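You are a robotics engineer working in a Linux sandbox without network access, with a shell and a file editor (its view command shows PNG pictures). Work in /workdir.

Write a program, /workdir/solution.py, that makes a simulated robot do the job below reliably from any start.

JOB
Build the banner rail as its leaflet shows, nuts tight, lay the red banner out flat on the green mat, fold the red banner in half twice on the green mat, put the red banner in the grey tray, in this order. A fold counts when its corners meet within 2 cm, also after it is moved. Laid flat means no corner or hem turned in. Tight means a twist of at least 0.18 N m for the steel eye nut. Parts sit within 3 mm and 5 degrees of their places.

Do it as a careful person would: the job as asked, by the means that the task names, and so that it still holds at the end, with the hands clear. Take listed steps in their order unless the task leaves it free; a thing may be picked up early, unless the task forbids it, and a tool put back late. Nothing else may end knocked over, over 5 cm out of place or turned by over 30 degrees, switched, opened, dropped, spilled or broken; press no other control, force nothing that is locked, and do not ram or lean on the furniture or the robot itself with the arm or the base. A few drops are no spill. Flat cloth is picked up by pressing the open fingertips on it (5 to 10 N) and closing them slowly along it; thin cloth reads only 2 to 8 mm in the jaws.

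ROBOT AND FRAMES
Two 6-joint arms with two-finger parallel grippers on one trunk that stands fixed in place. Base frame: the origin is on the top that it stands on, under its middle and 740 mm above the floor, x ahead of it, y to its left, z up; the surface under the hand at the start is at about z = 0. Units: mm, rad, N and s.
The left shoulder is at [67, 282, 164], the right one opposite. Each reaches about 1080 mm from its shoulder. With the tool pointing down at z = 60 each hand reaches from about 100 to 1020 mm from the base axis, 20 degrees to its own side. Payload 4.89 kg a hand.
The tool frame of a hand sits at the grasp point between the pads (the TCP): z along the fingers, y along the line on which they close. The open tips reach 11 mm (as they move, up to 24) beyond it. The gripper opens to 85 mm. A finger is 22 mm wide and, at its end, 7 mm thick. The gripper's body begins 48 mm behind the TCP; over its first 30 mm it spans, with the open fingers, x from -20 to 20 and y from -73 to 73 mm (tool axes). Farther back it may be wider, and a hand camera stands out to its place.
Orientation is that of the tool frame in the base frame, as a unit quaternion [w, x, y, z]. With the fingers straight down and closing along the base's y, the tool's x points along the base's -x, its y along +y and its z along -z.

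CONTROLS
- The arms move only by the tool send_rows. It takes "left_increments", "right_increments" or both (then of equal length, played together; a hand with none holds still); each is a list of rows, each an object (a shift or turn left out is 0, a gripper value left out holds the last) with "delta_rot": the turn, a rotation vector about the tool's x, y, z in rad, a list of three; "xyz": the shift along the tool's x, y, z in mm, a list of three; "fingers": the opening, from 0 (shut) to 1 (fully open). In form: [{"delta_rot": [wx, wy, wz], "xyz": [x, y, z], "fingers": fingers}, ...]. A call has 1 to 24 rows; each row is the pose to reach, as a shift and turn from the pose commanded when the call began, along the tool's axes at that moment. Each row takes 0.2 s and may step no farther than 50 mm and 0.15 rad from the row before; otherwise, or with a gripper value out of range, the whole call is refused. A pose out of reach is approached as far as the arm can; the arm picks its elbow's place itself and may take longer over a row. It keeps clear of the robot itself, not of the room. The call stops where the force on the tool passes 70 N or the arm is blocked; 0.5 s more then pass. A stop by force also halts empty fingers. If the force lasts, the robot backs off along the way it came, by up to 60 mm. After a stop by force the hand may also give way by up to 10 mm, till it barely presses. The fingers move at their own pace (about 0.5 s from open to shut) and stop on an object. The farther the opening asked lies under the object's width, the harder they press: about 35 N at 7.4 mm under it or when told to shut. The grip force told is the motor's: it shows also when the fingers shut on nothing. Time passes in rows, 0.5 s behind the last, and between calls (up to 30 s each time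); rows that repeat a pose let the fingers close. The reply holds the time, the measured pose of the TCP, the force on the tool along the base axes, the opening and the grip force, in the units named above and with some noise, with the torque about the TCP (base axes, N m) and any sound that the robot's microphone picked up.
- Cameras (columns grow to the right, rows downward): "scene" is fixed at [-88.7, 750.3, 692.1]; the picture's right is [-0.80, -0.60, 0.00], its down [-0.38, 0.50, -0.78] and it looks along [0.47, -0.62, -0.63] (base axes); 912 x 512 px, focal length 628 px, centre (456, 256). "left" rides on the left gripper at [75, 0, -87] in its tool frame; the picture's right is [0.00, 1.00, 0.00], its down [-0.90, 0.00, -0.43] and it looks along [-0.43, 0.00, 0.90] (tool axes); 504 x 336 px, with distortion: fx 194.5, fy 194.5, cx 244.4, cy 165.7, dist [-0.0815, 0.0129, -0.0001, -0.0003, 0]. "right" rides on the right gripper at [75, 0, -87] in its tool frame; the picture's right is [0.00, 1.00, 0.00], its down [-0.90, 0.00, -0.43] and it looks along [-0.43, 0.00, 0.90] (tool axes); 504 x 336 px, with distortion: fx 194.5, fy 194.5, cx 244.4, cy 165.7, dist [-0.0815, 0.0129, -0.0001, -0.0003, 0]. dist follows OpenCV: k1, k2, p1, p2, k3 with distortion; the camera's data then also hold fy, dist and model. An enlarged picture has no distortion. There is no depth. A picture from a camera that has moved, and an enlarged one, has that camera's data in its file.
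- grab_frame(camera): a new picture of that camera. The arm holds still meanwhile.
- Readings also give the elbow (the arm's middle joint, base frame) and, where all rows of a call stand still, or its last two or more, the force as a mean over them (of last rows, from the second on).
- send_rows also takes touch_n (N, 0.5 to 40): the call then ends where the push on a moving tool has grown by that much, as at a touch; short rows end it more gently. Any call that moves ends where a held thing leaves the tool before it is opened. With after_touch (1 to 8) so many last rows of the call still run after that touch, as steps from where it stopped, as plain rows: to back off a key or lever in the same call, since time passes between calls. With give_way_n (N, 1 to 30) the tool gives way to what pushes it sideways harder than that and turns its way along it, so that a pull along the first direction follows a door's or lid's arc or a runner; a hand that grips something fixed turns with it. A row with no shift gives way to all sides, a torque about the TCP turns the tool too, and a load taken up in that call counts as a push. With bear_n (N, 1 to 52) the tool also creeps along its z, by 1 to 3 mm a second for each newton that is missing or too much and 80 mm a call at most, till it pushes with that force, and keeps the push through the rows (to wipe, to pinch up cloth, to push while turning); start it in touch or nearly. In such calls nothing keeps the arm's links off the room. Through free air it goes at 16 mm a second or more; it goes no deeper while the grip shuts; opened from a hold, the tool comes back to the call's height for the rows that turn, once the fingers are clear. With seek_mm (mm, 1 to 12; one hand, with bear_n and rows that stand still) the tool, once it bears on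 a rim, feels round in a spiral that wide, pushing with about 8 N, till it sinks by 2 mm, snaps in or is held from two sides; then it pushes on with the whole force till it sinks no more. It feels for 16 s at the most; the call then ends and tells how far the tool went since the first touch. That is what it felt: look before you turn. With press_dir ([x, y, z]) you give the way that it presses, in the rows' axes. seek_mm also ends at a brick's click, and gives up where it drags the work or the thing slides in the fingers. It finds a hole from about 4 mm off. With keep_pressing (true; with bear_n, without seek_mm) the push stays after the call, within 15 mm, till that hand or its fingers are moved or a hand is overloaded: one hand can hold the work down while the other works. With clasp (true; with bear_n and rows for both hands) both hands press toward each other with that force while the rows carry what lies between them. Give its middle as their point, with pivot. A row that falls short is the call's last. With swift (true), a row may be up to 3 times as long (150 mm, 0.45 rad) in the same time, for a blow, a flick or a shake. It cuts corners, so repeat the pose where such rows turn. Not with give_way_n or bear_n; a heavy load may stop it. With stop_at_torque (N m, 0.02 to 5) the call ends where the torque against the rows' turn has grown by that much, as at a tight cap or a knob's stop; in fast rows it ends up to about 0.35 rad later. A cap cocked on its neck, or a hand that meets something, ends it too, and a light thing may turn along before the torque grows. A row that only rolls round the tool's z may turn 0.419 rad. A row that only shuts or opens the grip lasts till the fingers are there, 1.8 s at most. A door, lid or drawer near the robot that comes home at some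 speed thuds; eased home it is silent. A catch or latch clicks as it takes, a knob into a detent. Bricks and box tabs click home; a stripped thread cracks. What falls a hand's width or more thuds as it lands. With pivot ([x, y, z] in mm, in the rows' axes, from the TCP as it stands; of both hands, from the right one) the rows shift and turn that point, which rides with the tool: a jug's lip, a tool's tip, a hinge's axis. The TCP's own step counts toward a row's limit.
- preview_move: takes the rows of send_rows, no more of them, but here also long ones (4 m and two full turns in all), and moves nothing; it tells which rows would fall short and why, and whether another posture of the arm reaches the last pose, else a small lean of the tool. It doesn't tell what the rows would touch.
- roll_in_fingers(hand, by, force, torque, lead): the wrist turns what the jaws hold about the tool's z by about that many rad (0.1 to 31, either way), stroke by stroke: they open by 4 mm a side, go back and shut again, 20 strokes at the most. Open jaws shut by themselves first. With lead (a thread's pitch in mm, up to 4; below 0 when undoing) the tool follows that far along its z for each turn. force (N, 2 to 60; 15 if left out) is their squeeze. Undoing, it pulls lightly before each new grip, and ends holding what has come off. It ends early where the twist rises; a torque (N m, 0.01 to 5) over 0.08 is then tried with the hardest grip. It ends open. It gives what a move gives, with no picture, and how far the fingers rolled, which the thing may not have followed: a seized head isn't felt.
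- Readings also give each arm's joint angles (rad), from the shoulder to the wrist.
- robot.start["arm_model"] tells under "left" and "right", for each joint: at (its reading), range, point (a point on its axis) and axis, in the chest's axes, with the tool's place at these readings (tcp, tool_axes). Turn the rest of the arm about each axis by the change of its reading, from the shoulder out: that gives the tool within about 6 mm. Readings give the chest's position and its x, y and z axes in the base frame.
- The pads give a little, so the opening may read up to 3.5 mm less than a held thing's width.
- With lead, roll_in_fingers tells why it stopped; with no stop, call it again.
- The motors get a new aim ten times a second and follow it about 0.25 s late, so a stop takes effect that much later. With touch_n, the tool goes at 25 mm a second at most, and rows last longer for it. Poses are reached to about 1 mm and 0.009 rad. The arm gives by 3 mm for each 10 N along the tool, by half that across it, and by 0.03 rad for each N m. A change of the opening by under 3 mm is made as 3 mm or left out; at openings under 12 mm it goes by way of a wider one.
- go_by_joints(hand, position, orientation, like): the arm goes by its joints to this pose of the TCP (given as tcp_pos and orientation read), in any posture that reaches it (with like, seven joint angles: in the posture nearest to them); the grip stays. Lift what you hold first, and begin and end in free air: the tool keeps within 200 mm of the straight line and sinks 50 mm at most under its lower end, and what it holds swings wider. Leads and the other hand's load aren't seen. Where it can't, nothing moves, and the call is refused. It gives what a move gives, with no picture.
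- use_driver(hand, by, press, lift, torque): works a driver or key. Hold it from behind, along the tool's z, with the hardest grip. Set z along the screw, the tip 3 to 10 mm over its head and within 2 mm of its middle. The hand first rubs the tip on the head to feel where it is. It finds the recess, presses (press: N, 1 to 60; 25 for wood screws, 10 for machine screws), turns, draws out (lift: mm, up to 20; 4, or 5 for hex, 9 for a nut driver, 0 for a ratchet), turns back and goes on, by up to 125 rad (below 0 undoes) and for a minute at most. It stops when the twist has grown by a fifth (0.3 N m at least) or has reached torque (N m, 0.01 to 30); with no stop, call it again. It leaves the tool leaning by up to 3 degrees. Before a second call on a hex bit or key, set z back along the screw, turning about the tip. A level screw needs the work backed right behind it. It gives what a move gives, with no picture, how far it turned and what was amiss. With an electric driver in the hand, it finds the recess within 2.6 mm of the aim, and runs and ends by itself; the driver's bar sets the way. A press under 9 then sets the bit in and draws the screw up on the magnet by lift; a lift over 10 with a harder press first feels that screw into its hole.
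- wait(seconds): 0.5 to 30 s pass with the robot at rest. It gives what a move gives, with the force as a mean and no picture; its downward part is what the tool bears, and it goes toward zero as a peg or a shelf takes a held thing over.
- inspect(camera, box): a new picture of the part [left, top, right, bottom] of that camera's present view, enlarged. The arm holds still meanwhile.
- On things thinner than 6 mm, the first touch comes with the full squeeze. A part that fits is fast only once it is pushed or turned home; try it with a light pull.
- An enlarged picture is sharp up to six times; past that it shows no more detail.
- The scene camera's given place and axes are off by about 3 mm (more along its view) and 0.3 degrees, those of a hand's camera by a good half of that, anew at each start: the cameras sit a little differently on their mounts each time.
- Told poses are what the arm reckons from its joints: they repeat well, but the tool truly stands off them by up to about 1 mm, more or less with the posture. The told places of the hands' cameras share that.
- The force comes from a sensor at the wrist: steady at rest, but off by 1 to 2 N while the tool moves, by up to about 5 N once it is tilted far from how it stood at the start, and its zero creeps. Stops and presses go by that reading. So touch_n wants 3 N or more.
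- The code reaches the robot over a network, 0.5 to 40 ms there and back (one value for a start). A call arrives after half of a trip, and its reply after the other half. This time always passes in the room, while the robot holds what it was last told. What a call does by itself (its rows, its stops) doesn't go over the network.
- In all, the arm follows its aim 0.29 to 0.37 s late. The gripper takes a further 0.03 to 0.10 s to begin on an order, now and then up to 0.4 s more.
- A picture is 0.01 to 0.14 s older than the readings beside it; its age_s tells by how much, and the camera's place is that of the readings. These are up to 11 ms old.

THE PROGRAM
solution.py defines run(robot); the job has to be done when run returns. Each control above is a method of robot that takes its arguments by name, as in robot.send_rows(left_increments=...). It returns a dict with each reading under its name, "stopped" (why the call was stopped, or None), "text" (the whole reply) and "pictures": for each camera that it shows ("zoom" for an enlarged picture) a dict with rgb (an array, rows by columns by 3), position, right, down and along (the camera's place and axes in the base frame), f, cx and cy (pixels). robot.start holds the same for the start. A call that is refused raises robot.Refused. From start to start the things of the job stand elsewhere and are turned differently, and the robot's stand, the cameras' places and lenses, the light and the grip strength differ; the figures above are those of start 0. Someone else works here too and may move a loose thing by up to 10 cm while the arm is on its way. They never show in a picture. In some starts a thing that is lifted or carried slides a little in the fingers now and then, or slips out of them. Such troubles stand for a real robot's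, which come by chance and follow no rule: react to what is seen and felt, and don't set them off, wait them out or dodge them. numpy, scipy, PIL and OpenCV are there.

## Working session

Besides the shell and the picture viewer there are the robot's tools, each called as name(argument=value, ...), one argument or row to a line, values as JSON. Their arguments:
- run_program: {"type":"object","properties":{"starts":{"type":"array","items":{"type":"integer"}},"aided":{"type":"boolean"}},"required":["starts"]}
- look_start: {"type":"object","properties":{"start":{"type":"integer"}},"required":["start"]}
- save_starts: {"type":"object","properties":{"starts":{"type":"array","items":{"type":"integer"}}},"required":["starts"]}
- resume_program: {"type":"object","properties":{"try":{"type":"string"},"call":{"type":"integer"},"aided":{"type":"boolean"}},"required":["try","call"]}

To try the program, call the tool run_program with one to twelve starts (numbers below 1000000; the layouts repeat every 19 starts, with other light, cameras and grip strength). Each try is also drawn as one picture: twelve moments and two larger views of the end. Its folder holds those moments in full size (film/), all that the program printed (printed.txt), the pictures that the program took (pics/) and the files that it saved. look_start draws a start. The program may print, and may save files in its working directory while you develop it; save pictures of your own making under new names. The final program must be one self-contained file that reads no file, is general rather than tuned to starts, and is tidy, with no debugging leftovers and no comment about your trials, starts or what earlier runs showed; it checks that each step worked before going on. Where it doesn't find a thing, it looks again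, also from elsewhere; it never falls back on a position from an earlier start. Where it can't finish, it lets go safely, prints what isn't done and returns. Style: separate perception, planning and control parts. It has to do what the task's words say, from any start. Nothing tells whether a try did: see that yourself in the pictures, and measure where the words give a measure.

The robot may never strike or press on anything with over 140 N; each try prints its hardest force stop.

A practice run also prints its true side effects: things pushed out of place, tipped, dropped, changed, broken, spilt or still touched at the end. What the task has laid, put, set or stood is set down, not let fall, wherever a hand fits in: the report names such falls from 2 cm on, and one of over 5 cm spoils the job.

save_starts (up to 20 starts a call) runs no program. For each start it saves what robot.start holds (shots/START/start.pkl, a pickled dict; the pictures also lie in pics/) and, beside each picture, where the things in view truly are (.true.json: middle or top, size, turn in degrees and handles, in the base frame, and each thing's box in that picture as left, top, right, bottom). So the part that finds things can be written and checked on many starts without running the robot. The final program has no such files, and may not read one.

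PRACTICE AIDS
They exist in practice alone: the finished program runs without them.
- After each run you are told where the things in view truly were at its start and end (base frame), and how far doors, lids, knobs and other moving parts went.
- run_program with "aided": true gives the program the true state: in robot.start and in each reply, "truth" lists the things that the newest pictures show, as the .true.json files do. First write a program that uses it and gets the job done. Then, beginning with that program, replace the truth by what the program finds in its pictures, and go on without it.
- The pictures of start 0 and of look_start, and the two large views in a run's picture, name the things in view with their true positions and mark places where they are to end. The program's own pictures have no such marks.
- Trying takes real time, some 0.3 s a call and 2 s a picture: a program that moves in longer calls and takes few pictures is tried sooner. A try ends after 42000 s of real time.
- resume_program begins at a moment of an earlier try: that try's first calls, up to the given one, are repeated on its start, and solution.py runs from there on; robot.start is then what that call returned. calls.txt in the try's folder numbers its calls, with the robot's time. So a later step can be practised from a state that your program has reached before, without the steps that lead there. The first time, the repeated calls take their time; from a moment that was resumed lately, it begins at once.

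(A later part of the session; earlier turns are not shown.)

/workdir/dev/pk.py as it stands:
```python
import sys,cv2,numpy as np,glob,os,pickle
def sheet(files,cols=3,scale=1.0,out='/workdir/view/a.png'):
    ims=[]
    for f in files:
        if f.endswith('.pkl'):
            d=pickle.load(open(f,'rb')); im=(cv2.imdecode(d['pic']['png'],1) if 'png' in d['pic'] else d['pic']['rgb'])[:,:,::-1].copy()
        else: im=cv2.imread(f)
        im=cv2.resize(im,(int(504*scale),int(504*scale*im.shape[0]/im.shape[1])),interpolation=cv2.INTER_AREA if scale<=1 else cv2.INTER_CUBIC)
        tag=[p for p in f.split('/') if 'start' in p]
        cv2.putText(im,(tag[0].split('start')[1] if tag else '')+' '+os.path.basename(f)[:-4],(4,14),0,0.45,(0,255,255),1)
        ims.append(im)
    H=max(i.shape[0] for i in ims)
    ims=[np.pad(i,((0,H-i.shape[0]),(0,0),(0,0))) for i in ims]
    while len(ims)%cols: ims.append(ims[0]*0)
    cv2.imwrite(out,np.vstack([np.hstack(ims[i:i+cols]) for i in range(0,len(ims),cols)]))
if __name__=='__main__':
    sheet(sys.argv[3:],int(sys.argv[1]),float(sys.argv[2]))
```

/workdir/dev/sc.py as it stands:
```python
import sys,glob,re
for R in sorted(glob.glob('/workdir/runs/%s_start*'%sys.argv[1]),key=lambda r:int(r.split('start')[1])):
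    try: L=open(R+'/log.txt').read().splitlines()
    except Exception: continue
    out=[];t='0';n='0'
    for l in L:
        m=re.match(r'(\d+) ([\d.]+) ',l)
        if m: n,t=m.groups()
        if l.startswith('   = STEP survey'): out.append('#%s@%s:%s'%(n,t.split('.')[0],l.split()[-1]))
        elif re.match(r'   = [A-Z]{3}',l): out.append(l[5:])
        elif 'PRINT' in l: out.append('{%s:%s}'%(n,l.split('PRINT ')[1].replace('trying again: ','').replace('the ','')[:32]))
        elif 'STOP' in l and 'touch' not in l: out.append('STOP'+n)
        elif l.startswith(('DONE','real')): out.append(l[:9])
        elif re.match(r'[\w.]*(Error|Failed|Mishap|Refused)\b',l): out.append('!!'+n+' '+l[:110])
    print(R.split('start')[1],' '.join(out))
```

run_program(
  starts=[191,193,202,203,204,205,207,210,212,221,224,226],
  aided=true,
)

```text
start 191: the program ran to its end; ended at 162 s after 91 calls; force stops 0; side effects: none; picture: runs/039_start191/film.png
truly, at the start (base frame, mm): black clamp strip middle [274.0, 326.0, 5.0], turned 2.0 degrees; white nylon spacer middle [481.0, 351.0, 5.0], turned 51.0 degrees; white nylon spacer middle [385.0, 391.0, 5.0], turned -67.0 degrees; steel eye nut middle [201.0, 441.0, 8.0], turned -91.0 degrees; steel eye nut middle [267.0, 393.0, 8.0], turned -107.0 degrees; red banner middle [366.0, -69.0, 24.0], its own corners [[283.0, -182.0, 4.0], [388.0, -138.0, 4.0], [530.0, -93.0, 4.0], [363.0, -4.0, 37.0]], 23% lying open; green mat top [372.0, -100.0, 3.0], turned -90.0 degrees; banner rail leaflet middle [648.0, 215.0, 133.0], turned -91.0 degrees; banner rail middle [372.0, 235.0, 29.0], turned 0.0 degrees
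truly, at the end (base frame, mm): black clamp strip middle [274.0, 326.0, 5.0], turned 2.0 degrees; white nylon spacer middle [481.0, 351.0, 5.0], turned 51.0 degrees; white nylon spacer middle [385.0, 391.0, 5.0], turned -67.0 degrees; steel eye nut middle [201.0, 441.0, 8.0], turned -91.0 degrees; steel eye nut middle [267.0, 393.0, 8.0], turned -107.0 degrees; red banner middle [404.0, -517.0, 14.0], its own corners [[324.0, -423.0, 7.0], [329.0, -491.0, 5.0], [310.0, -435.0, 5.0], [327.0, -425.0, 5.0]], 27% lying open; green mat top [372.0, -100.0, 3.0], turned -90.0 degrees; grey tray top [387.0, -535.0, 4.0], turned -96.0 degrees; banner rail middle [372.0, 235.0, 29.0], turned 0.0 degrees; grey tray middle [387.0, -535.0, 18.0], turned -96.0 degrees; banner rail leaflet middle [648.0, 215.0, 133.0], turned -91.0 degrees

start 193: the program ran to its end; ended at 200 s after 130 calls; force stops 0; side effects: banner is still touched; picture: runs/039_start193/film.png
truly, at the start (base frame, mm): black clamp strip middle [281.0, 273.0, 5.0], turned -8.0 degrees; white nylon spacer middle [319.0, 386.0, 5.0], turned -124.0 degrees; white nylon spacer middle [305.0, 342.0, 5.0], turned -88.0 degrees; steel eye nut middle [383.0, 407.0, 8.0], turned 104.0 degrees; steel eye nut middle [250.0, 381.0, 8.0], turned 20.0 degrees; red banner middle [312.0, -154.0, 25.0], its own corners [[256.0, -279.0, 4.0], [343.0, -218.0, 4.0], [473.0, -159.0, 4.0], [303.0, -81.0, 16.0]], 25% lying open; green mat top [322.0, -150.0, 3.0], turned -90.0 degrees; grey tray top [424.0, -590.0, 4.0], turned -95.0 degrees; banner rail leaflet middle [599.0, 197.0, 133.0], turned -90.0 degrees; banner rail middle [322.0, 185.0, 29.0], turned 0.0 degrees
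truly, at the end (base frame, mm): black clamp strip middle [281.0, 273.0, 5.0], turned -8.0 degrees; white nylon spacer middle [319.0, 386.0, 5.0], turned -124.0 degrees; white nylon spacer middle [305.0, 342.0, 5.0], turned -88.0 degrees; steel eye nut middle [383.0, 407.0, 8.0], turned 104.0 degrees; red banner middle [177.0, -157.0, 205.0], its own corners [[155.0, -136.0, 60.0], [163.0, -301.0, 245.0], [166.0, -305.0, 249.0], [180.0, -95.0, 98.0]], 14% lying open; green mat top [322.0, -150.0, 3.0], turned -90.0 degrees; grey tray top [424.0, -590.0, 4.0], turned -95.0 degrees; banner rail middle [322.0, 185.0, 29.0], turned 0.0 degrees

start 202: the program ran to its end; ended at 181 s after 114 calls; force stops 0; side effects: none; picture: runs/039_start202/film.png
truly, at the start (base frame, mm): black clamp strip middle [364.0, 271.0, 5.0], turned -1.0 degrees; white nylon spacer middle [446.0, 372.0, 5.0], turned 63.0 degrees; white nylon spacer middle [175.0, 391.0, 5.0], turned -85.0 degrees; steel eye nut middle [37.0, 172.0, 8.0], turned -7.0 degrees; steel eye nut middle [375.0, 348.0, 8.0], turned 125.0 degrees; red banner middle [367.0, -94.0, 25.0], its own corners [[288.0, -198.0, 4.0], [391.0, -157.0, 4.0], [525.0, -120.0, 6.0], [369.0, -22.0, 29.0]], 23% lying open; green mat top [372.0, -150.0, 3.0], turned -90.0 degrees; grey tray top [401.0, -581.0, 4.0], turned -84.0 degrees; banner rail leaflet middle [644.0, 150.0, 133.0], turned -90.0 degrees; banner rail middle [372.0, 185.0, 29.0], turned 0.0 degrees
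truly, at the end (base frame, mm): black clamp strip middle [364.0, 271.0, 5.0], turned -1.0 degrees; white nylon spacer middle [446.0, 372.0, 5.0], turned 63.0 degrees; white nylon spacer middle [175.0, 391.0, 5.0], turned -85.0 degrees; steel eye nut middle [37.0, 172.0, 8.0], turned -7.0 degrees; steel eye nut middle [375.0, 348.0, 8.0], turned 125.0 degrees; red banner middle [411.0, -573.0, 11.0], its own corners [[307.0, -509.0, 7.0], [306.0, -527.0, 5.0], [309.0, -501.0, 5.0], [307.0, -512.0, 6.0]], 26% lying open; green mat top [372.0, -150.0, 3.0], turned -90.0 degrees; grey tray top [401.0, -581.0, 4.0], turned -84.0 degrees; banner rail middle [372.0, 185.0, 29.0], turned 0.0 degrees; grey tray middle [401.0, -581.0, 18.0], turned -84.0 degrees; banner rail leaflet middle [644.0, 150.0, 133.0], turned -90.0 degrees

start 203: the program ran to its end; ended at 203 s after 133 calls; force stops 0; side effects: banner is still touched; picture: runs/039_start203/film.png
truly, at the start (base frame, mm): black clamp strip middle [297.0, 254.0, 5.0], turned 179.0 degrees; white nylon spacer middle [365.0, 319.0, 5.0], turned 155.0 degrees; white nylon spacer middle [40.0, 226.0, 5.0], turned -77.0 degrees; steel eye nut middle [259.0, 411.0, 8.0], turned 128.0 degrees; red banner middle [314.0, -169.0, 24.0], its own corners [[216.0, -249.0, 4.0], [309.0, -219.0, 4.0], [466.0, -239.0, 4.0], [333.0, -106.0, 39.0]], 24% lying open; grey tray top [319.0, -582.0, 4.0], turned -82.0 degrees; banner rail leaflet middle [594.0, 150.0, 133.0], turned -90.0 degrees; banner rail middle [322.0, 185.0, 29.0], turned 0.0 degrees
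truly, at the end (base frame, mm): black clamp strip middle [297.0, 254.0, 5.0], turned 179.0 degrees; white nylon spacer middle [365.0, 319.0, 5.0], turned 155.0 degrees; white nylon spacer middle [40.0, 226.0, 5.0], turned -77.0 degrees; steel eye nut middle [259.0, 411.0, 8.0], turned 128.0 degrees; steel eye nut middle [90.0, 282.0, 8.0], turned 79.0 degrees; red banner middle [338.0, 83.0, 262.0], its own corners [[327.0, 21.0, 95.0], [355.0, 122.0, 30.0], [342.0, 50.0, 271.0], [319.0, 58.0, 473.0]], 18% lying open; green mat top [322.0, -150.0, 3.0], turned -90.0 degrees; grey tray top [319.0, -582.0, 4.0], turned -82.0 degrees; banner rail middle [322.0, 185.0, 29.0], turned 0.0 degrees; banner rail leaflet middle [594.0, 150.0, 133.0], turned -90.0 degrees

start 204: the program ran to its end; ended at 201 s after 123 calls; force stops 0; side effects: banner is still touched; picture: runs/039_start204/film.png
truly, at the start (base frame, mm): black clamp strip middle [323.0, 244.0, 5.0], turned -1.0 degrees; white nylon spacer middle [378.0, 402.0, 5.0], turned -44.0 degrees; steel eye nut middle [282.0, 403.0, 8.0], turned 101.0 degrees; steel eye nut middle [423.0, 355.0, 8.0], turned 171.0 degrees; red banner middle [326.0, -177.0, 23.0], its own corners [[211.0, -254.0, 4.0], [317.0, -257.0, 4.0], [479.0, -253.0, 4.0], [343.0, -102.0, 4.0]], 31% lying open; green mat top [322.0, -150.0, 3.0], turned -90.0 degrees; grey tray top [358.0, -594.0, 4.0], turned -96.0 degrees; banner rail leaflet middle [594.0, 150.0, 133.0], turned -90.0 degrees; banner rail middle [322.0, 185.0, 29.0], turned 0.0 degrees
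truly, at the end (base frame, mm): black clamp strip middle [323.0, 244.0, 5.0], turned -1.0 degrees; white nylon spacer middle [378.0, 402.0, 5.0], turned -44.0 degrees; steel eye nut middle [282.0, 403.0, 8.0], turned 101.0 degrees; steel eye nut middle [423.0, 355.0, 8.0], turned 171.0 degrees; red banner middle [395.0, -148.0, 10.0], its own corners [[402.0, -2.0, 4.0], [314.0, -181.0, 4.0], [336.0, -171.0, 4.0], [370.0, -13.0, 4.0]], 32% lying open; green mat top [322.0, -150.0, 3.0], turned -90.0 degrees; grey tray middle [358.0, -594.0, 18.0], turned -96.0 degrees; banner rail middle [322.0, 185.0, 29.0], turned 0.0 degrees; banner rail leaflet middle [594.0, 150.0, 133.0], turned -90.0 degrees

start 205: the program ran to its end; ended at 203 s after 122 calls; force stops 0; side effects: banner is still touched; picture: runs/039_start205/film.png
truly, at the start (base frame, mm): black clamp strip middle [300.0, 311.0, 5.0], turned 4.0 degrees; white nylon spacer middle [300.0, 430.0, 5.0], turned 51.0 degrees; white nylon spacer middle [260.0, 397.0, 5.0], turned -105.0 degrees; steel eye nut middle [381.0, 442.0, 8.0], turned -59.0 degrees; steel eye nut middle [477.0, 400.0, 8.0], turned 154.0 degrees; red banner middle [340.0, -57.0, 23.0], its own corners [[254.0, -171.0, 4.0], [360.0, -141.0, 4.0], [504.0, -59.0, 4.0], [342.0, 12.0, 29.0]], 24% lying open; green mat top [372.0, -100.0, 3.0], turned -90.0 degrees; grey tray top [465.0, -527.0, 4.0], turned -78.0 degrees; banner rail leaflet middle [644.0, 200.0, 133.0], turned -90.0 degrees; banner rail middle [372.0, 235.0, 29.0], turned 0.0 degrees
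truly, at the end (base frame, mm): black clamp strip middle [300.0, 311.0, 5.0], turned 4.0 degrees; white nylon spacer middle [300.0, 430.0, 5.0], turned 51.0 degrees; white nylon spacer middle [260.0, 397.0, 5.0], turned -105.0 degrees; steel eye nut middle [381.0, 442.0, 8.0], turned -59.0 degrees; steel eye nut middle [477.0, 400.0, 8.0], turned 154.0 degrees; red banner middle [477.0, -505.0, 13.0], its own corners [[368.0, -456.0, 14.0], [370.0, -454.0, 5.0], [374.0, -437.0, 14.0], [371.0, -451.0, 13.0]], 25% lying open; green mat top [372.0, -100.0, 3.0], turned -90.0 degrees; grey tray top [465.0, -527.0, 4.0], turned -78.0 degrees; grey tray middle [465.0, -527.0, 18.0], turned -78.0 degrees; banner rail middle [372.0, 235.0, 29.0], turned 0.0 degrees; banner rail leaflet middle [644.0, 200.0, 133.0], turned -90.0 degrees

start 207: the program ran to its end; ended at 177 s after 108 calls; force stops 0; side effects: none; picture: runs/039_start207/film.png
truly, at the start (base frame, mm): black clamp strip middle [303.0, 340.0, 5.0], turned 4.0 degrees; white nylon spacer middle [214.0, 421.0, 5.0], turned 60.0 degrees; white nylon spacer middle [422.0, 392.0, 5.0], turned 169.0 degrees; steel eye nut middle [490.0, 322.0, 8.0], turned 15.0 degrees; steel eye nut middle [407.0, 451.0, 8.0], turned 106.0 degrees; red banner middle [354.0, -109.0, 25.0], its own corners [[235.0, -164.0, 4.0], [343.0, -169.0, 5.0], [484.0, -204.0, 4.0], [401.0, -43.0, 16.0]], 25% lying open; green mat top [372.0, -100.0, 3.0], turned -90.0 degrees; grey tray top [476.0, -521.0, 4.0], turned -70.0 degrees; banner rail leaflet middle [644.0, 200.0, 133.0], turned -90.0 degrees; banner rail middle [372.0, 235.0, 29.0], turned 0.0 degrees
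truly, at the end (base frame, mm): black clamp strip middle [303.0, 340.0, 5.0], turned 4.0 degrees; white nylon spacer middle [214.0, 421.0, 5.0], turned 60.0 degrees; white nylon spacer middle [422.0, 392.0, 5.0], turned 169.0 degrees; steel eye nut middle [490.0, 322.0, 8.0], turned 15.0 degrees; steel eye nut middle [407.0, 451.0, 8.0], turned 106.0 degrees; red banner middle [489.0, -530.0, 19.0], its own corners [[403.0, -435.0, 21.0], [424.0, -606.0, 11.0], [455.0, -591.0, 5.0], [476.0, -442.0, 5.0]], 31% lying open; green mat top [372.0, -100.0, 3.0], turned -90.0 degrees; grey tray top [476.0, -521.0, 4.0], turned -70.0 degrees; banner rail middle [372.0, 235.0, 29.0], turned 0.0 degrees; grey tray middle [476.0, -521.0, 18.0], turned -70.0 degrees; banner rail leaflet middle [644.0, 200.0, 133.0], turned -90.0 degrees

start 210: the program ran to its end; ended at 190 s after 121 calls; force stops 0; side effects: none; picture: runs/039_start210/film.png
truly, at the start (base frame, mm): black clamp strip middle [274.0, 326.0, 5.0], turned 2.0 degrees; white nylon spacer middle [480.0, 351.0, 5.0], turned 51.0 degrees; white nylon spacer middle [385.0, 391.0, 5.0], turned -67.0 degrees; steel eye nut middle [201.0, 441.0, 8.0], turned -91.0 degrees; steel eye nut middle [267.0, 393.0, 8.0], turned -107.0 degrees; red banner middle [366.0, -69.0, 24.0], its own corners [[283.0, -181.0, 4.0], [388.0, -138.0, 4.0], [530.0, -93.0, 4.0], [363.0, -4.0, 37.0]], 23% lying open; green mat top [372.0, -100.0, 3.0], turned -90.0 degrees; grey tray top [388.0, -535.0, 4.0], turned -96.0 degrees; banner rail leaflet middle [648.0, 215.0, 133.0], turned -91.0 degrees; banner rail middle [372.0, 235.0, 29.0], turned 0.0 degrees
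truly, at the end (base frame, mm): black clamp strip middle [274.0, 326.0, 5.0], turned 2.0 degrees; white nylon spacer middle [480.0, 351.0, 5.0], turned 51.0 degrees; white nylon spacer middle [385.0, 391.0, 5.0], turned -67.0 degrees; steel eye nut middle [201.0, 441.0, 8.0], turned -91.0 degrees; steel eye nut middle [267.0, 393.0, 8.0], turned -107.0 degrees; red banner middle [417.0, -534.0, 10.0], its own corners [[328.0, -454.0, 12.0], [307.0, -484.0, 5.0], [319.0, -452.0, 5.0], [332.0, -449.0, 5.0]], 27% lying open; green mat top [372.0, -100.0, 3.0], turned -90.0 degrees; grey tray top [388.0, -535.0, 4.0], turned -96.0 degrees; banner rail middle [372.0, 235.0, 29.0], turned 0.0 degrees; grey tray middle [388.0, -535.0, 18.0], turned -96.0 degrees; banner rail leaflet middle [648.0, 215.0, 133.0], turned -91.0 degrees

start 212: the program ran to its end; ended at 203 s after 126 calls; force stops 0; side effects: banner is still touched; picture: runs/039_start212/film.png
truly, at the start (base frame, mm): black clamp strip middle [281.0, 273.0, 5.0], turned -8.0 degrees; white nylon spacer middle [319.0, 386.0, 5.0], turned -124.0 degrees; white nylon spacer middle [305.0, 342.0, 5.0], turned -88.0 degrees; steel eye nut middle [383.0, 407.0, 8.0], turned 104.0 degrees; steel eye nut middle [250.0, 381.0, 8.0], turned 20.0 degrees; red banner middle [312.0, -154.0, 25.0], its own corners [[256.0, -279.0, 4.0], [343.0, -218.0, 4.0], [473.0, -159.0, 4.0], [303.0, -81.0, 16.0]], 25% lying open; grey tray top [424.0, -590.0, 4.0], turned -95.0 degrees; banner rail leaflet middle [599.0, 197.0, 133.0], turned -90.0 degrees; banner rail middle [322.0, 185.0, 29.0], turned 0.0 degrees
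truly, at the end (base frame, mm): black clamp strip middle [281.0, 273.0, 5.0], turned -8.0 degrees; white nylon spacer middle [319.0, 386.0, 5.0], turned -124.0 degrees; white nylon spacer middle [305.0, 342.0, 5.0], turned -88.0 degrees; steel eye nut middle [383.0, 407.0, 8.0], turned 104.0 degrees; steel eye nut middle [250.0, 381.0, 8.0], turned 20.0 degrees; red banner middle [363.0, -232.0, 4.0], its own corners [[520.0, -28.0, 1.0], [246.0, -2.0, 4.0], [202.0, -433.0, 4.0], [463.0, -442.0, 1.0]], 100% lying open; green mat top [322.0, -150.0, 3.0], turned -90.0 degrees; grey tray top [424.0, -590.0, 4.0], turned -95.0 degrees; grey tray middle [424.0, -590.0, 18.0], turned -95.0 degrees; banner rail middle [322.0, 185.0, 29.0], turned 0.0 degrees; banner rail leaflet middle [599.0, 197.0, 133.0], turned -90.0 degrees

start 221: the program ran to its end; ended at 168 s after 100 calls; force stops 0; side effects: none; picture: runs/039_start221/film.png
truly, at the start (base frame, mm): black clamp strip middle [364.0, 271.0, 5.0], turned -1.0 degrees; white nylon spacer middle [446.0, 372.0, 5.0], turned 63.0 degrees; white nylon spacer middle [176.0, 391.0, 5.0], turned -85.0 degrees; steel eye nut middle [37.0, 172.0, 8.0], turned -7.0 degrees; steel eye nut middle [375.0, 348.0, 8.0], turned 125.0 degrees; red banner middle [367.0, -94.0, 25.0], its own corners [[288.0, -198.0, 4.0], [391.0, -157.0, 4.0], [525.0, -120.0, 6.0], [369.0, -22.0, 29.0]], 23% lying open; green mat top [372.0, -150.0, 3.0], turned -90.0 degrees; grey tray top [401.0, -581.0, 4.0], turned -84.0 degrees; banner rail leaflet middle [644.0, 150.0, 133.0], turned -90.0 degrees; banner rail middle [372.0, 185.0, 29.0], turned 0.0 degrees
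truly, at the end (base frame, mm): black clamp strip middle [364.0, 271.0, 5.0], turned -1.0 degrees; white nylon spacer middle [446.0, 372.0, 5.0], turned 63.0 degrees; white nylon spacer middle [176.0, 391.0, 5.0], turned -85.0 degrees; steel eye nut middle [37.0, 172.0, 8.0], turned -7.0 degrees; steel eye nut middle [375.0, 348.0, 8.0], turned 125.0 degrees; red banner middle [417.0, -579.0, 9.0], its own corners [[316.0, -507.0, 6.0], [306.0, -548.0, 5.0], [303.0, -525.0, 5.0], [318.0, -508.0, 5.0]], 28% lying open; green mat top [372.0, -150.0, 3.0], turned -90.0 degrees; grey tray top [401.0, -581.0, 4.0], turned -84.0 degrees; banner rail middle [372.0, 185.0, 29.0], turned 0.0 degrees; grey tray middle [401.0, -581.0, 18.0], turned -84.0 degrees; banner rail leaflet middle [644.0, 150.0, 133.0], turned -90.0 degrees

start 224: the program ran to its end; ended at 154 s after 91 calls; force stops 0; side effects: none; picture: runs/039_start224/film.png
truly, at the start (base frame, mm): black clamp strip middle [300.0, 311.0, 5.0], turned 4.0 degrees; white nylon spacer middle [300.0, 430.0, 5.0], turned 51.0 degrees; white nylon spacer middle [260.0, 397.0, 5.0], turned -105.0 degrees; steel eye nut middle [381.0, 442.0, 8.0], turned -59.0 degrees; steel eye nut middle [477.0, 400.0, 8.0], turned 154.0 degrees; red banner middle [340.0, -57.0, 23.0], its own corners [[254.0, -171.0, 4.0], [360.0, -141.0, 4.0], [504.0, -59.0, 4.0], [342.0, 12.0, 29.0]], 24% lying open; green mat top [372.0, -100.0, 3.0], turned -90.0 degrees; grey tray top [465.0, -527.0, 4.0], turned -78.0 degrees; banner rail leaflet middle [644.0, 200.0, 133.0], turned -90.0 degrees
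truly, at the end (base frame, mm): black clamp strip middle [300.0, 311.0, 5.0], turned 4.0 degrees; white nylon spacer middle [300.0, 430.0, 5.0], turned 51.0 degrees; white nylon spacer middle [260.0, 397.0, 5.0], turned -105.0 degrees; steel eye nut middle [381.0, 442.0, 8.0], turned -59.0 degrees; steel eye nut middle [477.0, 400.0, 8.0], turned 154.0 degrees; red banner middle [488.0, -522.0, 10.0], its own corners [[377.0, -473.0, 8.0], [374.0, -502.0, 5.0], [368.0, -488.0, 8.0], [379.0, -472.0, 5.0]], 27% lying open; green mat top [372.0, -100.0, 3.0], turned -90.0 degrees; grey tray top [465.0, -527.0, 4.0], turned -78.0 degrees; banner rail middle [372.0, 235.0, 29.0], turned 0.0 degrees; grey tray middle [465.0, -527.0, 18.0], turned -78.0 degrees; banner rail leaflet middle [644.0, 200.0, 133.0], turned -90.0 degrees

start 226: the program ran to its end; ended at 183 s after 110 calls; force stops 0; side effects: none; picture: runs/039_start226/film.png
truly, at the start (base frame, mm): black clamp strip middle [303.0, 340.0, 5.0], turned 4.0 degrees; white nylon spacer middle [214.0, 421.0, 5.0], turned 60.0 degrees; white nylon spacer middle [422.0, 392.0, 5.0], turned 169.0 degrees; steel eye nut middle [490.0, 322.0, 8.0], turned 15.0 degrees; steel eye nut middle [407.0, 451.0, 8.0], turned 106.0 degrees; red banner middle [354.0, -109.0, 25.0], its own corners [[235.0, -165.0, 4.0], [343.0, -169.0, 5.0], [484.0, -204.0, 4.0], [401.0, -43.0, 16.0]], 25% lying open; green mat top [372.0, -100.0, 3.0], turned -90.0 degrees; grey tray top [475.0, -522.0, 4.0], turned -70.0 degrees; banner rail leaflet middle [644.0, 200.0, 133.0], turned -90.0 degrees
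truly, at the end (base frame, mm): black clamp strip middle [303.0, 340.0, 5.0], turned 4.0 degrees; white nylon spacer middle [214.0, 421.0, 5.0], turned 60.0 degrees; white nylon spacer middle [422.0, 392.0, 5.0], turned 169.0 degrees; steel eye nut middle [490.0, 322.0, 8.0], turned 15.0 degrees; steel eye nut middle [407.0, 451.0, 8.0], turned 106.0 degrees; red banner middle [503.0, -506.0, 9.0], its own corners [[390.0, -475.0, 12.0], [384.0, -493.0, 5.0], [375.0, -481.0, 10.0], [392.0, -465.0, 7.0]], 27% lying open; green mat top [372.0, -100.0, 3.0], turned -90.0 degrees; grey tray top [475.0, -522.0, 4.0], turned -70.0 degrees; banner rail middle [372.0, 235.0, 29.0], turned 0.0 degrees; grey tray middle [475.0, -522.0, 18.0], turned -70.0 degrees; banner rail leaflet middle [644.0, 200.0, 133.0], turned -90.0 degrees
```

```bash
cd /workdir; python dev/sc.py 039; for d in runs/039_start*; do echo $d $(grep -hE "= flap|= share" $d/log.txt | cut -c6-); done
```

```text
191 VAR0 #5@4:0.23/o0.23 COR OPP NXT0 #40@65:1.01/o0.98 WIP #51@83:1.01/o0.98 FLAT FOLD2 #71@131:0.27/S16 STOW WID2.3 END/S68 !!87 SystemError: end real 1707
193 VAR0 #5@4:0.24/o0.25 COR OPP NXT0 #51@80:0.93/o0.93 WIP #62@97:0.95/o0.95 STR #69@106:0.99/o0.99 SCR #83@126:0.97/o0.96 PLA #90@135:0.99/o0.98 STR #97@144:1.00/o1.00 FLAT {107:right hand did not get where it } #112@169:0.51/P5 COR OPP !!130 SystemError: dev time limit real 1859
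202 VAR0 #5@3:0.22/o0.23 COR OPP NXT0 #40@61:0.99/o0.98 WIP #51@77:1.00/o0.99 PLA #58@86:0.99/o0.99 STR #65@94:1.01/o0.99 STR #72@103:1.01/o1.00 FLAT FOLD2 #92@149:0.27/S25 STOW WID3.2 END/S26 !!110 SystemError: end real 1814
203 VAR2 #5@3:0.24/o0.24 COR OPP NXT0 #41@62:0.98/o0.97 HEM+1 #53@84:0.96/o0.94 WIP #64@103:0.96/o0.94 STR #74@113:1.02/o1.00 PLA #81@122:1.02/o1.00 STR #88@131:1.03/o1.00 SCR #99@150:1.02/o1.00 FLAT {109:right hand did not get where it } #114@177:0.53/P5 STOP120 {123:fingers did not get banner} #126@191:0.52/P10 COR !!133 SystemError: dev time limit real 1780
204 VAR3 #5@3:0.31/o0.31 COR OPP NXT0 #41@64:0.99/o0.98 WIP #52@83:0.99/o0.98 STR #59@92:1.02/o1.00 FLAT {69:right hand did not get where it } #74@117:0.52/P3 COR OPP NONXT #100@160:0.31/P18 COR OPP NONXT !!123 SystemError: dev time limit real 2126
205 VAR1 #5@3:0.23/o0.24 COR OPP NXT0 #43@67:0.97/o0.98 WIP #54@85:0.98/o1.00 HEM-1 #66@105:0.94/o0.96 WIP #77@122:0.95/o0.98 STR #84@131:0.99/o1.00 FLAT FOLD2 #104@174:0.26/S22 STOW WID3.6 !!119 SystemError: dev time limit real 2016
207 VAR3 #5@4:0.24/o0.25 COR STOP20 OPP NXT0 #50@75:0.99/o0.98 WIP #61@92:1.00/o0.98 STR #68@101:1.01/o1.00 FLAT FOLD2 #88@147:0.27/S23 STOW WID13.0 END/S173 !!104 SystemError: end real 1877
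210 VAR2 #5@3:0.23/o0.23 COR OPP NXT0 #41@64:0.97/o0.96 WIP #52@82:0.99/o0.98 PLA #59@91:0.98/o0.97 STR #66@100:0.99/o0.99 STR #73@108:1.00/o1.00 STR #80@117:1.00/o1.00 FLAT FOLD2 #100@159:0.27/S15 STOW WID6.7 END/S43 !!117 SystemError: end real 1869
212 VAR1 #5@4:0.25/o0.25 COR OPP NXT0 #41@66:0.90/o0.88 COR OPP NONXT #67@110:0.62/o0.60 COR OPP NXT0 #103@169:1.01/o0.98 WIP #114@187:1.02/o1.00 STR #121@195:1.03/o1.00 !!126 SystemError: dev time limit real 2076
221 VAR2 #5@4:0.23/o0.23 COR OPP NXT0 #41@69:0.98/o0.95 WIP #52@86:1.02/o0.99 PLA #59@94:1.03/o1.00 FLAT FOLD2 #79@136:0.28/S29 STOW WID7.7 END/S42 !!96 SystemError: end real 1795
224 VAR3 #5@3:0.24/o0.24 COR OPP NXT0 #40@64:0.99/o0.98 WIP #51@81:1.02/o1.00 FLAT FOLD2 #71@125:0.27/S27 STOW WID6.8 END/S30 !!87 SystemError: end real 1697
226 VAR2 #5@3:0.24/o0.25 COR OPP NXT0 #40@65:1.00/o0.99 WIP #51@81:1.00/o0.99 STR #58@90:1.02/o1.00 SCR #69@107:1.02/o1.00 FLAT FOLD2 #89@152:0.27/S14 STOW WID7.2 END/S29 !!106 SystemError: end real 1828
runs/039_start191 flap (534.3,-179.7,4.5) half 141.2 (199.8,9.1) P8 share 0.60
runs/039_start193
runs/039_start202 flap (526.8,-180.9,4.5) half 138.9 (200.9,9.4) P5 share 1.58 share 0.84 share 0.55
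runs/039_start203
runs/039_start204
runs/039_start205 flap (526.8,-180.3,4.5) half 137.3 (200.4,9.6) P7 share 0.76 share 0.50
runs/039_start207 flap (527.7,-183.3,4.5) half 140.8 (203.5,10.0) P15 share 0.68
runs/039_start210 flap (530.2,-184.0,4.5) half 140.0 (204.0,11.8) P6 share 0.94 share 0.38
runs/039_start212
runs/039_start221 flap (526.9,-181.7,4.5) half 141.5 (201.9,8.0) P13 share 2.93 share 0.60
runs/039_start224 flap (526.2,-183.6,4.5) half 140.6 (203.5,8.5) P23 share 0.39
runs/039_start226 flap (531.1,-183.7,4.5) half 139.4 (203.6,10.1) P5 share 0.78 share 0.62
```

```bash
cd /workdir; for s in 191 202 205 207 210 221 224 226; do echo "== $s"; awk '/= flap/{f=1} f{print} /= END/{if(f)exit}' runs/039_start$s/log.txt | grep -E "^[0-9]+ [0-9.]+ (carry|clamp|draw_off|scoop|rise|stow|second)|C v" | awk '/^[0-9]/{l=$3; w=$NF; next} l{printf "%-22s %s %s %s %s %s t%s\n", l,w,$3,$4,$5,$6,$10; l=""}' | awk '{k=$3 $4 $5 $6; if(k!=p)print; p=k}'; done; awk '/= FLAT/{f=1} f{print} /PRINT/{if(f)exit}' runs/039_start204/log.txt | tail -8 | cut -c1-180
```

```text
== 191
second_fold<fold       w85.3 (529,-182,4) (252,-178,4) (250,-181,6) (523,-180,9) t26.0
carry<second_fold      w2.3 (531,-177,7) (254,-177,4) (252,-180,6) (524,-175,12) t154.0
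clamp<second_fold      w2.3 (533,-175,6) (256,-178,4) (254,-181,6) (526,-171,12) t154.0
carry<second_fold      w2.9 (393,-184,140) (256,-178,4) (254,-181,6) (373,-171,135) t151.0
carry<second_fold      w2.9 (262,-184,23) (256,-178,4) (254,-181,6) (256,-172,10) t30.0
draw_off<second_fold   w37.7 (257,-181,9) (249,-173,4) (246,-174,6) (247,-169,7) t30.0
scoop<stow             w3.9 (264,-187,9) (256,-181,4) (253,-181,6) (254,-176,7) t34.0
rise<scoop             w2.3 (263,-186,9) (256,-182,4) (253,-183,6) (254,-178,7) t61.0
carry<stow             w2.3 (236,-190,81) (292,-151,41) (269,-137,54) (247,-155,79) t290.0
stow<step              w2.3 (329,-437,83) (352,-504,40) (357,-465,52) (353,-449,80) t288.0
carry<stow             w2.3 (326,-423,7) (329,-491,5) (312,-435,5) (329,-425,6) t47.0
draw_off<stow          w38.5 (324,-423,7) (329,-491,5) (310,-435,5) (327,-425,5) t38.0
== 202
second_fold<fold       w85.3 (527,-180,4) (251,-176,4) (250,-180,6) (527,-181,8) t26.0
carry<second_fold      w2.9 (529,-174,9) (254,-176,4) (253,-179,6) (527,-174,13) t162.0
clamp<second_fold      w2.5 (531,-172,12) (267,-180,4) (268,-184,6) (526,-174,15) t162.0
carry<second_fold      w2.5 (395,-179,142) (267,-180,4) (267,-183,6) (381,-175,146) t156.0
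carry<second_fold      w2.5 (257,-179,26) (267,-180,4) (267,-184,6) (247,-171,21) t33.0
draw_off<second_fold   w38.5 (246,-176,7) (261,-179,4) (260,-181,6) (238,-169,4) t31.0
scoop<stow             w3.6 (242,-175,7) (258,-179,4) (257,-181,6) (235,-169,4) t43.0
rise<scoop             w3.2 (242,-176,7) (257,-180,4) (256,-182,6) (235,-170,4) t68.0
carry<stow             w3.2 (224,-185,89) (247,-162,63) (219,-172,82) (226,-175,88) t297.0
stow<step              w3.2 (310,-501,88) (333,-523,61) (319,-499,79) (315,-508,84) t295.0
carry<stow             w3.2 (307,-509,7) (306,-527,5) (309,-501,5) (307,-512,6) t51.0
== 205
second_fold<fold       w85.2 (527,-179,4) (250,-179,4) (251,-180,11) (525,-181,5) t24.0
carry<second_fold      w2.4 (530,-172,7) (252,-179,4) (253,-180,11) (527,-170,10) t161.0
clamp<second_fold      w2.4 (536,-165,5) (265,-183,4) (267,-184,11) (531,-169,10) t161.0
carry<second_fold      w2.4 (399,-181,138) (265,-183,4) (268,-184,11) (397,-174,142) t153.0
carry<second_fold      w2.4 (261,-181,25) (264,-183,4) (267,-184,12) (253,-172,26) t33.0
draw_off<second_fold   w38.4 (253,-179,11) (257,-180,4) (259,-180,9) (241,-168,11) t31.0
scoop<stow             w4.0 (254,-182,12) (257,-182,4) (258,-182,9) (241,-171,11) t42.0
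rise<scoop             w3.6 (253,-184,11) (256,-184,4) (257,-184,8) (240,-173,11) t68.0
carry<stow             w3.6 (224,-202,92) (222,-185,88) (221,-194,91) (221,-200,97) t301.0
stow<step              w3.1 (370,-443,92) (386,-440,85) (377,-438,91) (371,-442,97) t299.0
carry<stow             w3.1 (368,-456,14) (370,-454,5) (374,-437,14) (371,-451,13) t54.0
== 207
second_fold<fold       w85.0 (526,-176,4) (250,-179,4) (248,-180,8) (521,-176,18) t26.0
carry<second_fold      w2.5 (529,-170,10) (253,-179,4) (251,-180,9) (519,-175,23) t163.0
clamp<second_fold      w2.5 (531,-167,11) (264,-183,4) (262,-184,9) (515,-175,20) t163.0
carry<second_fold      w2.5 (399,-174,144) (264,-183,4) (262,-183,9) (370,-169,142) t157.0
carry<second_fold      w2.5 (253,-177,22) (263,-183,4) (261,-183,8) (246,-165,9) t34.0
draw_off<second_fold   w38.5 (246,-174,12) (256,-180,4) (254,-180,8) (236,-168,4) t31.0
scoop<stow             w70.6 (246,-174,12) (256,-180,4) (254,-181,8) (236,-168,4) t27.0
scoop<stow             w13.3 (244,-181,12) (254,-187,4) (252,-187,8) (234,-175,4) t48.0
rise<scoop             w13.0 (241,-183,12) (252,-193,4) (250,-194,8) (232,-179,4) t68.0
carry<stow             w13.0 (240,-211,104) (347,-185,14) (342,-182,7) (240,-191,101) t298.0
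stow<step              w2.5 (363,-489,110) (423,-598,8) (437,-605,5) (419,-472,89) t298.0
carry<stow             w2.5 (403,-435,21) (425,-606,12) (455,-591,5) (476,-442,5) t54.0
draw_off<stow          w38.5 (403,-435,21) (424,-606,11) (455,-591,5) (476,-442,5) t50.0
== 210
second_fold<fold       w85.2 (529,-180,4) (255,-178,4) (250,-180,6) (527,-180,6) t25.0
carry<second_fold      w2.4 (532,-174,8) (258,-178,4) (253,-180,6) (528,-173,12) t161.0
clamp<second_fold      w2.4 (532,-173,8) (258,-178,4) (253,-180,6) (527,-173,13) t161.0
carry<second_fold      w2.4 (395,-181,141) (260,-178,4) (256,-180,6) (388,-175,142) t152.0
carry<second_fold      w2.4 (256,-177,21) (257,-178,4) (252,-180,6) (252,-168,16) t32.0
draw_off<second_fold   w38.4 (255,-177,11) (251,-174,4) (246,-175,6) (245,-166,7) t31.0
scoop<stow             w7.7 (249,-182,11) (248,-184,4) (243,-184,6) (243,-176,7) t44.0
rise<scoop             w6.7 (249,-184,11) (248,-186,4) (243,-186,6) (243,-178,7) t66.0
carry<stow             w6.7 (237,-207,103) (266,-199,71) (244,-200,80) (239,-204,103) t297.0
stow<step              w6.7 (331,-452,102) (339,-484,70) (344,-461,79) (337,-452,102) t295.0
carry<stow             w6.5 (328,-454,12) (307,-484,5) (319,-452,5) (333,-449,6) t51.0
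draw_off<stow          w38.4 (328,-454,12) (307,-484,5) (319,-452,5) (332,-449,5) t29.0
== 221
second_fold<fold       w85.1 (529,-180,4) (253,-177,4) (251,-179,6) (525,-179,16) t26.0
carry<second_fold      w2.4 (532,-174,10) (255,-177,4) (254,-179,6) (527,-174,14) t164.0
clamp<second_fold      w2.4 (533,-172,11) (267,-181,4) (266,-182,6) (526,-172,14) t164.0
carry<second_fold      w2.4 (400,-179,147) (267,-180,4) (267,-182,6) (357,-159,137) t160.0
carry<second_fold      w2.4 (251,-182,28) (267,-180,4) (266,-182,6) (241,-168,13) t35.0
draw_off<second_fold   w38.4 (244,-180,6) (263,-179,4) (262,-179,6) (235,-170,4) t31.0
scoop<stow             w7.7 (246,-188,5) (267,-187,4) (266,-188,6) (238,-180,4) t37.0
rise<scoop             w7.7 (244,-186,5) (267,-189,4) (266,-190,6) (237,-181,4) t62.0
carry<stow             w7.7 (229,-226,106) (260,-182,76) (247,-191,82) (225,-195,109) t293.0
stow<step              w6.7 (301,-499,108) (335,-535,76) (326,-521,84) (325,-502,108) t292.0
carry<stow             w6.7 (316,-507,6) (306,-548,5) (304,-525,5) (319,-508,5) t47.0
draw_off<stow          w38.1 (316,-507,6) (306,-548,5) (303,-525,5) (318,-508,5) t24.0
== 224
second_fold<fold       w85.2 (526,-180,4) (250,-178,4) (252,-177,14) (517,-172,24) t25.0
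carry<second_fold      w2.4 (528,-173,9) (253,-177,4) (255,-176,14) (519,-176,20) t164.0
clamp<second_fold      w2.8 (533,-168,8) (266,-182,4) (269,-180,14) (514,-176,18) t163.0
carry<second_fold      w2.8 (401,-178,144) (266,-181,4) (269,-180,14) (359,-156,130) t157.0
carry<second_fold      w2.8 (256,-181,29) (266,-182,4) (267,-182,11) (246,-164,7) t34.0
draw_off<second_fold   w38.4 (245,-179,13) (259,-179,4) (260,-178,10) (235,-169,4) t30.0
scoop<stow             w7.6 (245,-185,13) (261,-188,4) (261,-187,10) (237,-179,4) t40.0
rise<scoop             w6.8 (245,-188,12) (262,-193,4) (263,-192,10) (237,-182,4) t63.0
carry<stow             w6.8 (239,-215,99) (267,-197,73) (253,-206,83) (242,-193,101) t298.0
stow<step              w6.4 (374,-474,99) (402,-495,72) (388,-484,82) (394,-471,101) t297.0
carry<stow             w6.4 (377,-474,8) (374,-502,5) (369,-487,8) (380,-472,5) t51.0
draw_off<stow          w38.4 (377,-473,8) (374,-502,5) (368,-488,8) (379,-472,5) t33.0
== 226
second_fold<fold       w85.2 (529,-182,8) (253,-177,8) (251,-181,11) (527,-181,9) t24.0
carry<second_fold      w2.5 (530,-177,14) (256,-177,8) (254,-181,11) (527,-175,15) t161.0
clamp<second_fold      w2.8 (529,-176,15) (258,-178,8) (256,-182,10) (526,-174,15) t161.0
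carry<second_fold      w2.5 (398,-180,142) (260,-177,8) (259,-181,11) (389,-174,142) t153.0
carry<second_fold      w2.5 (262,-180,24) (258,-177,8) (257,-181,10) (254,-169,16) t31.0
draw_off<second_fold   w38.5 (256,-178,14) (252,-175,7) (250,-177,9) (247,-168,9) t31.0
scoop<stow             w71.2 (256,-178,13) (252,-175,7) (250,-177,9) (247,-168,9) t22.0
scoop<stow             w7.2 (255,-187,12) (253,-189,7) (251,-190,9) (248,-182,9) t49.0
rise<scoop             w7.2 (254,-187,12) (253,-190,7) (251,-192,9) (247,-182,8) t74.0
carry<stow             w6.8 (243,-220,102) (265,-214,76) (249,-218,82) (248,-216,101) t299.0
stow<step              w6.8 (373,-471,104) (390,-492,75) (380,-480,80) (382,-471,102) t300.0
carry<stow             w6.5 (386,-478,12) (383,-493,5) (374,-481,10) (389,-467,8) t54.0
draw_off<stow          w37.5 (390,-475,12) (384,-493,5) (375,-481,10) (392,-465,7) t36.0
67 106.9 carry<first_fold  l(470.7,34.1,31.2) F(0.7,-0.8,-0.7) T-0.09 j0.24 w2.4 r(208.9,33.2,31.8) F(-0.3,-0.5,-0.3) T0.08 j1.20 w2.4 
   C v (476,-179,4) (200,-179,4) (198,-181,6) (474,-181,5) open 0.51 top 27.0
   C laid (476,-179,4) (200,-179,4) (198,-181,6) (474,-181,5) open 0.51 top 27.0
68 109.0 draw_off<first_fold  r(208.8,68.5,97.9) F(-0.6,-0.2,-1.0) T0.06 j1.22 w38.4 
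   C v (476,-179,4) (201,-179,4) (198,-181,6) (474,-181,5) open 0.51 top 25.0
69 110.5 find_flap<fold  r(210.2,67.5,109.0) F(-0.1,0.1,-1.4) T0.04 j1.22 w85.2 
   C v (476,-179,4) (201,-179,4) (198,-181,6) (474,-181,5) open 0.51 top 25.0
   PRINT trying again: the right hand did not get where it was sent
```

```bash
cd /workdir; fs=""; for s in 202 221 224 226; do R=runs/039_start$s; fs="$fs $(ls $R/x_*_scoop_right.png) $(ls $R/*_stow.pkl) $(ls $R/x_*_laid_right.png) $(ls $R/*_survey.pkl | tail -1)"; done; python dev/pk.py 4 0.66 $fs
```

```text
(no output)
```

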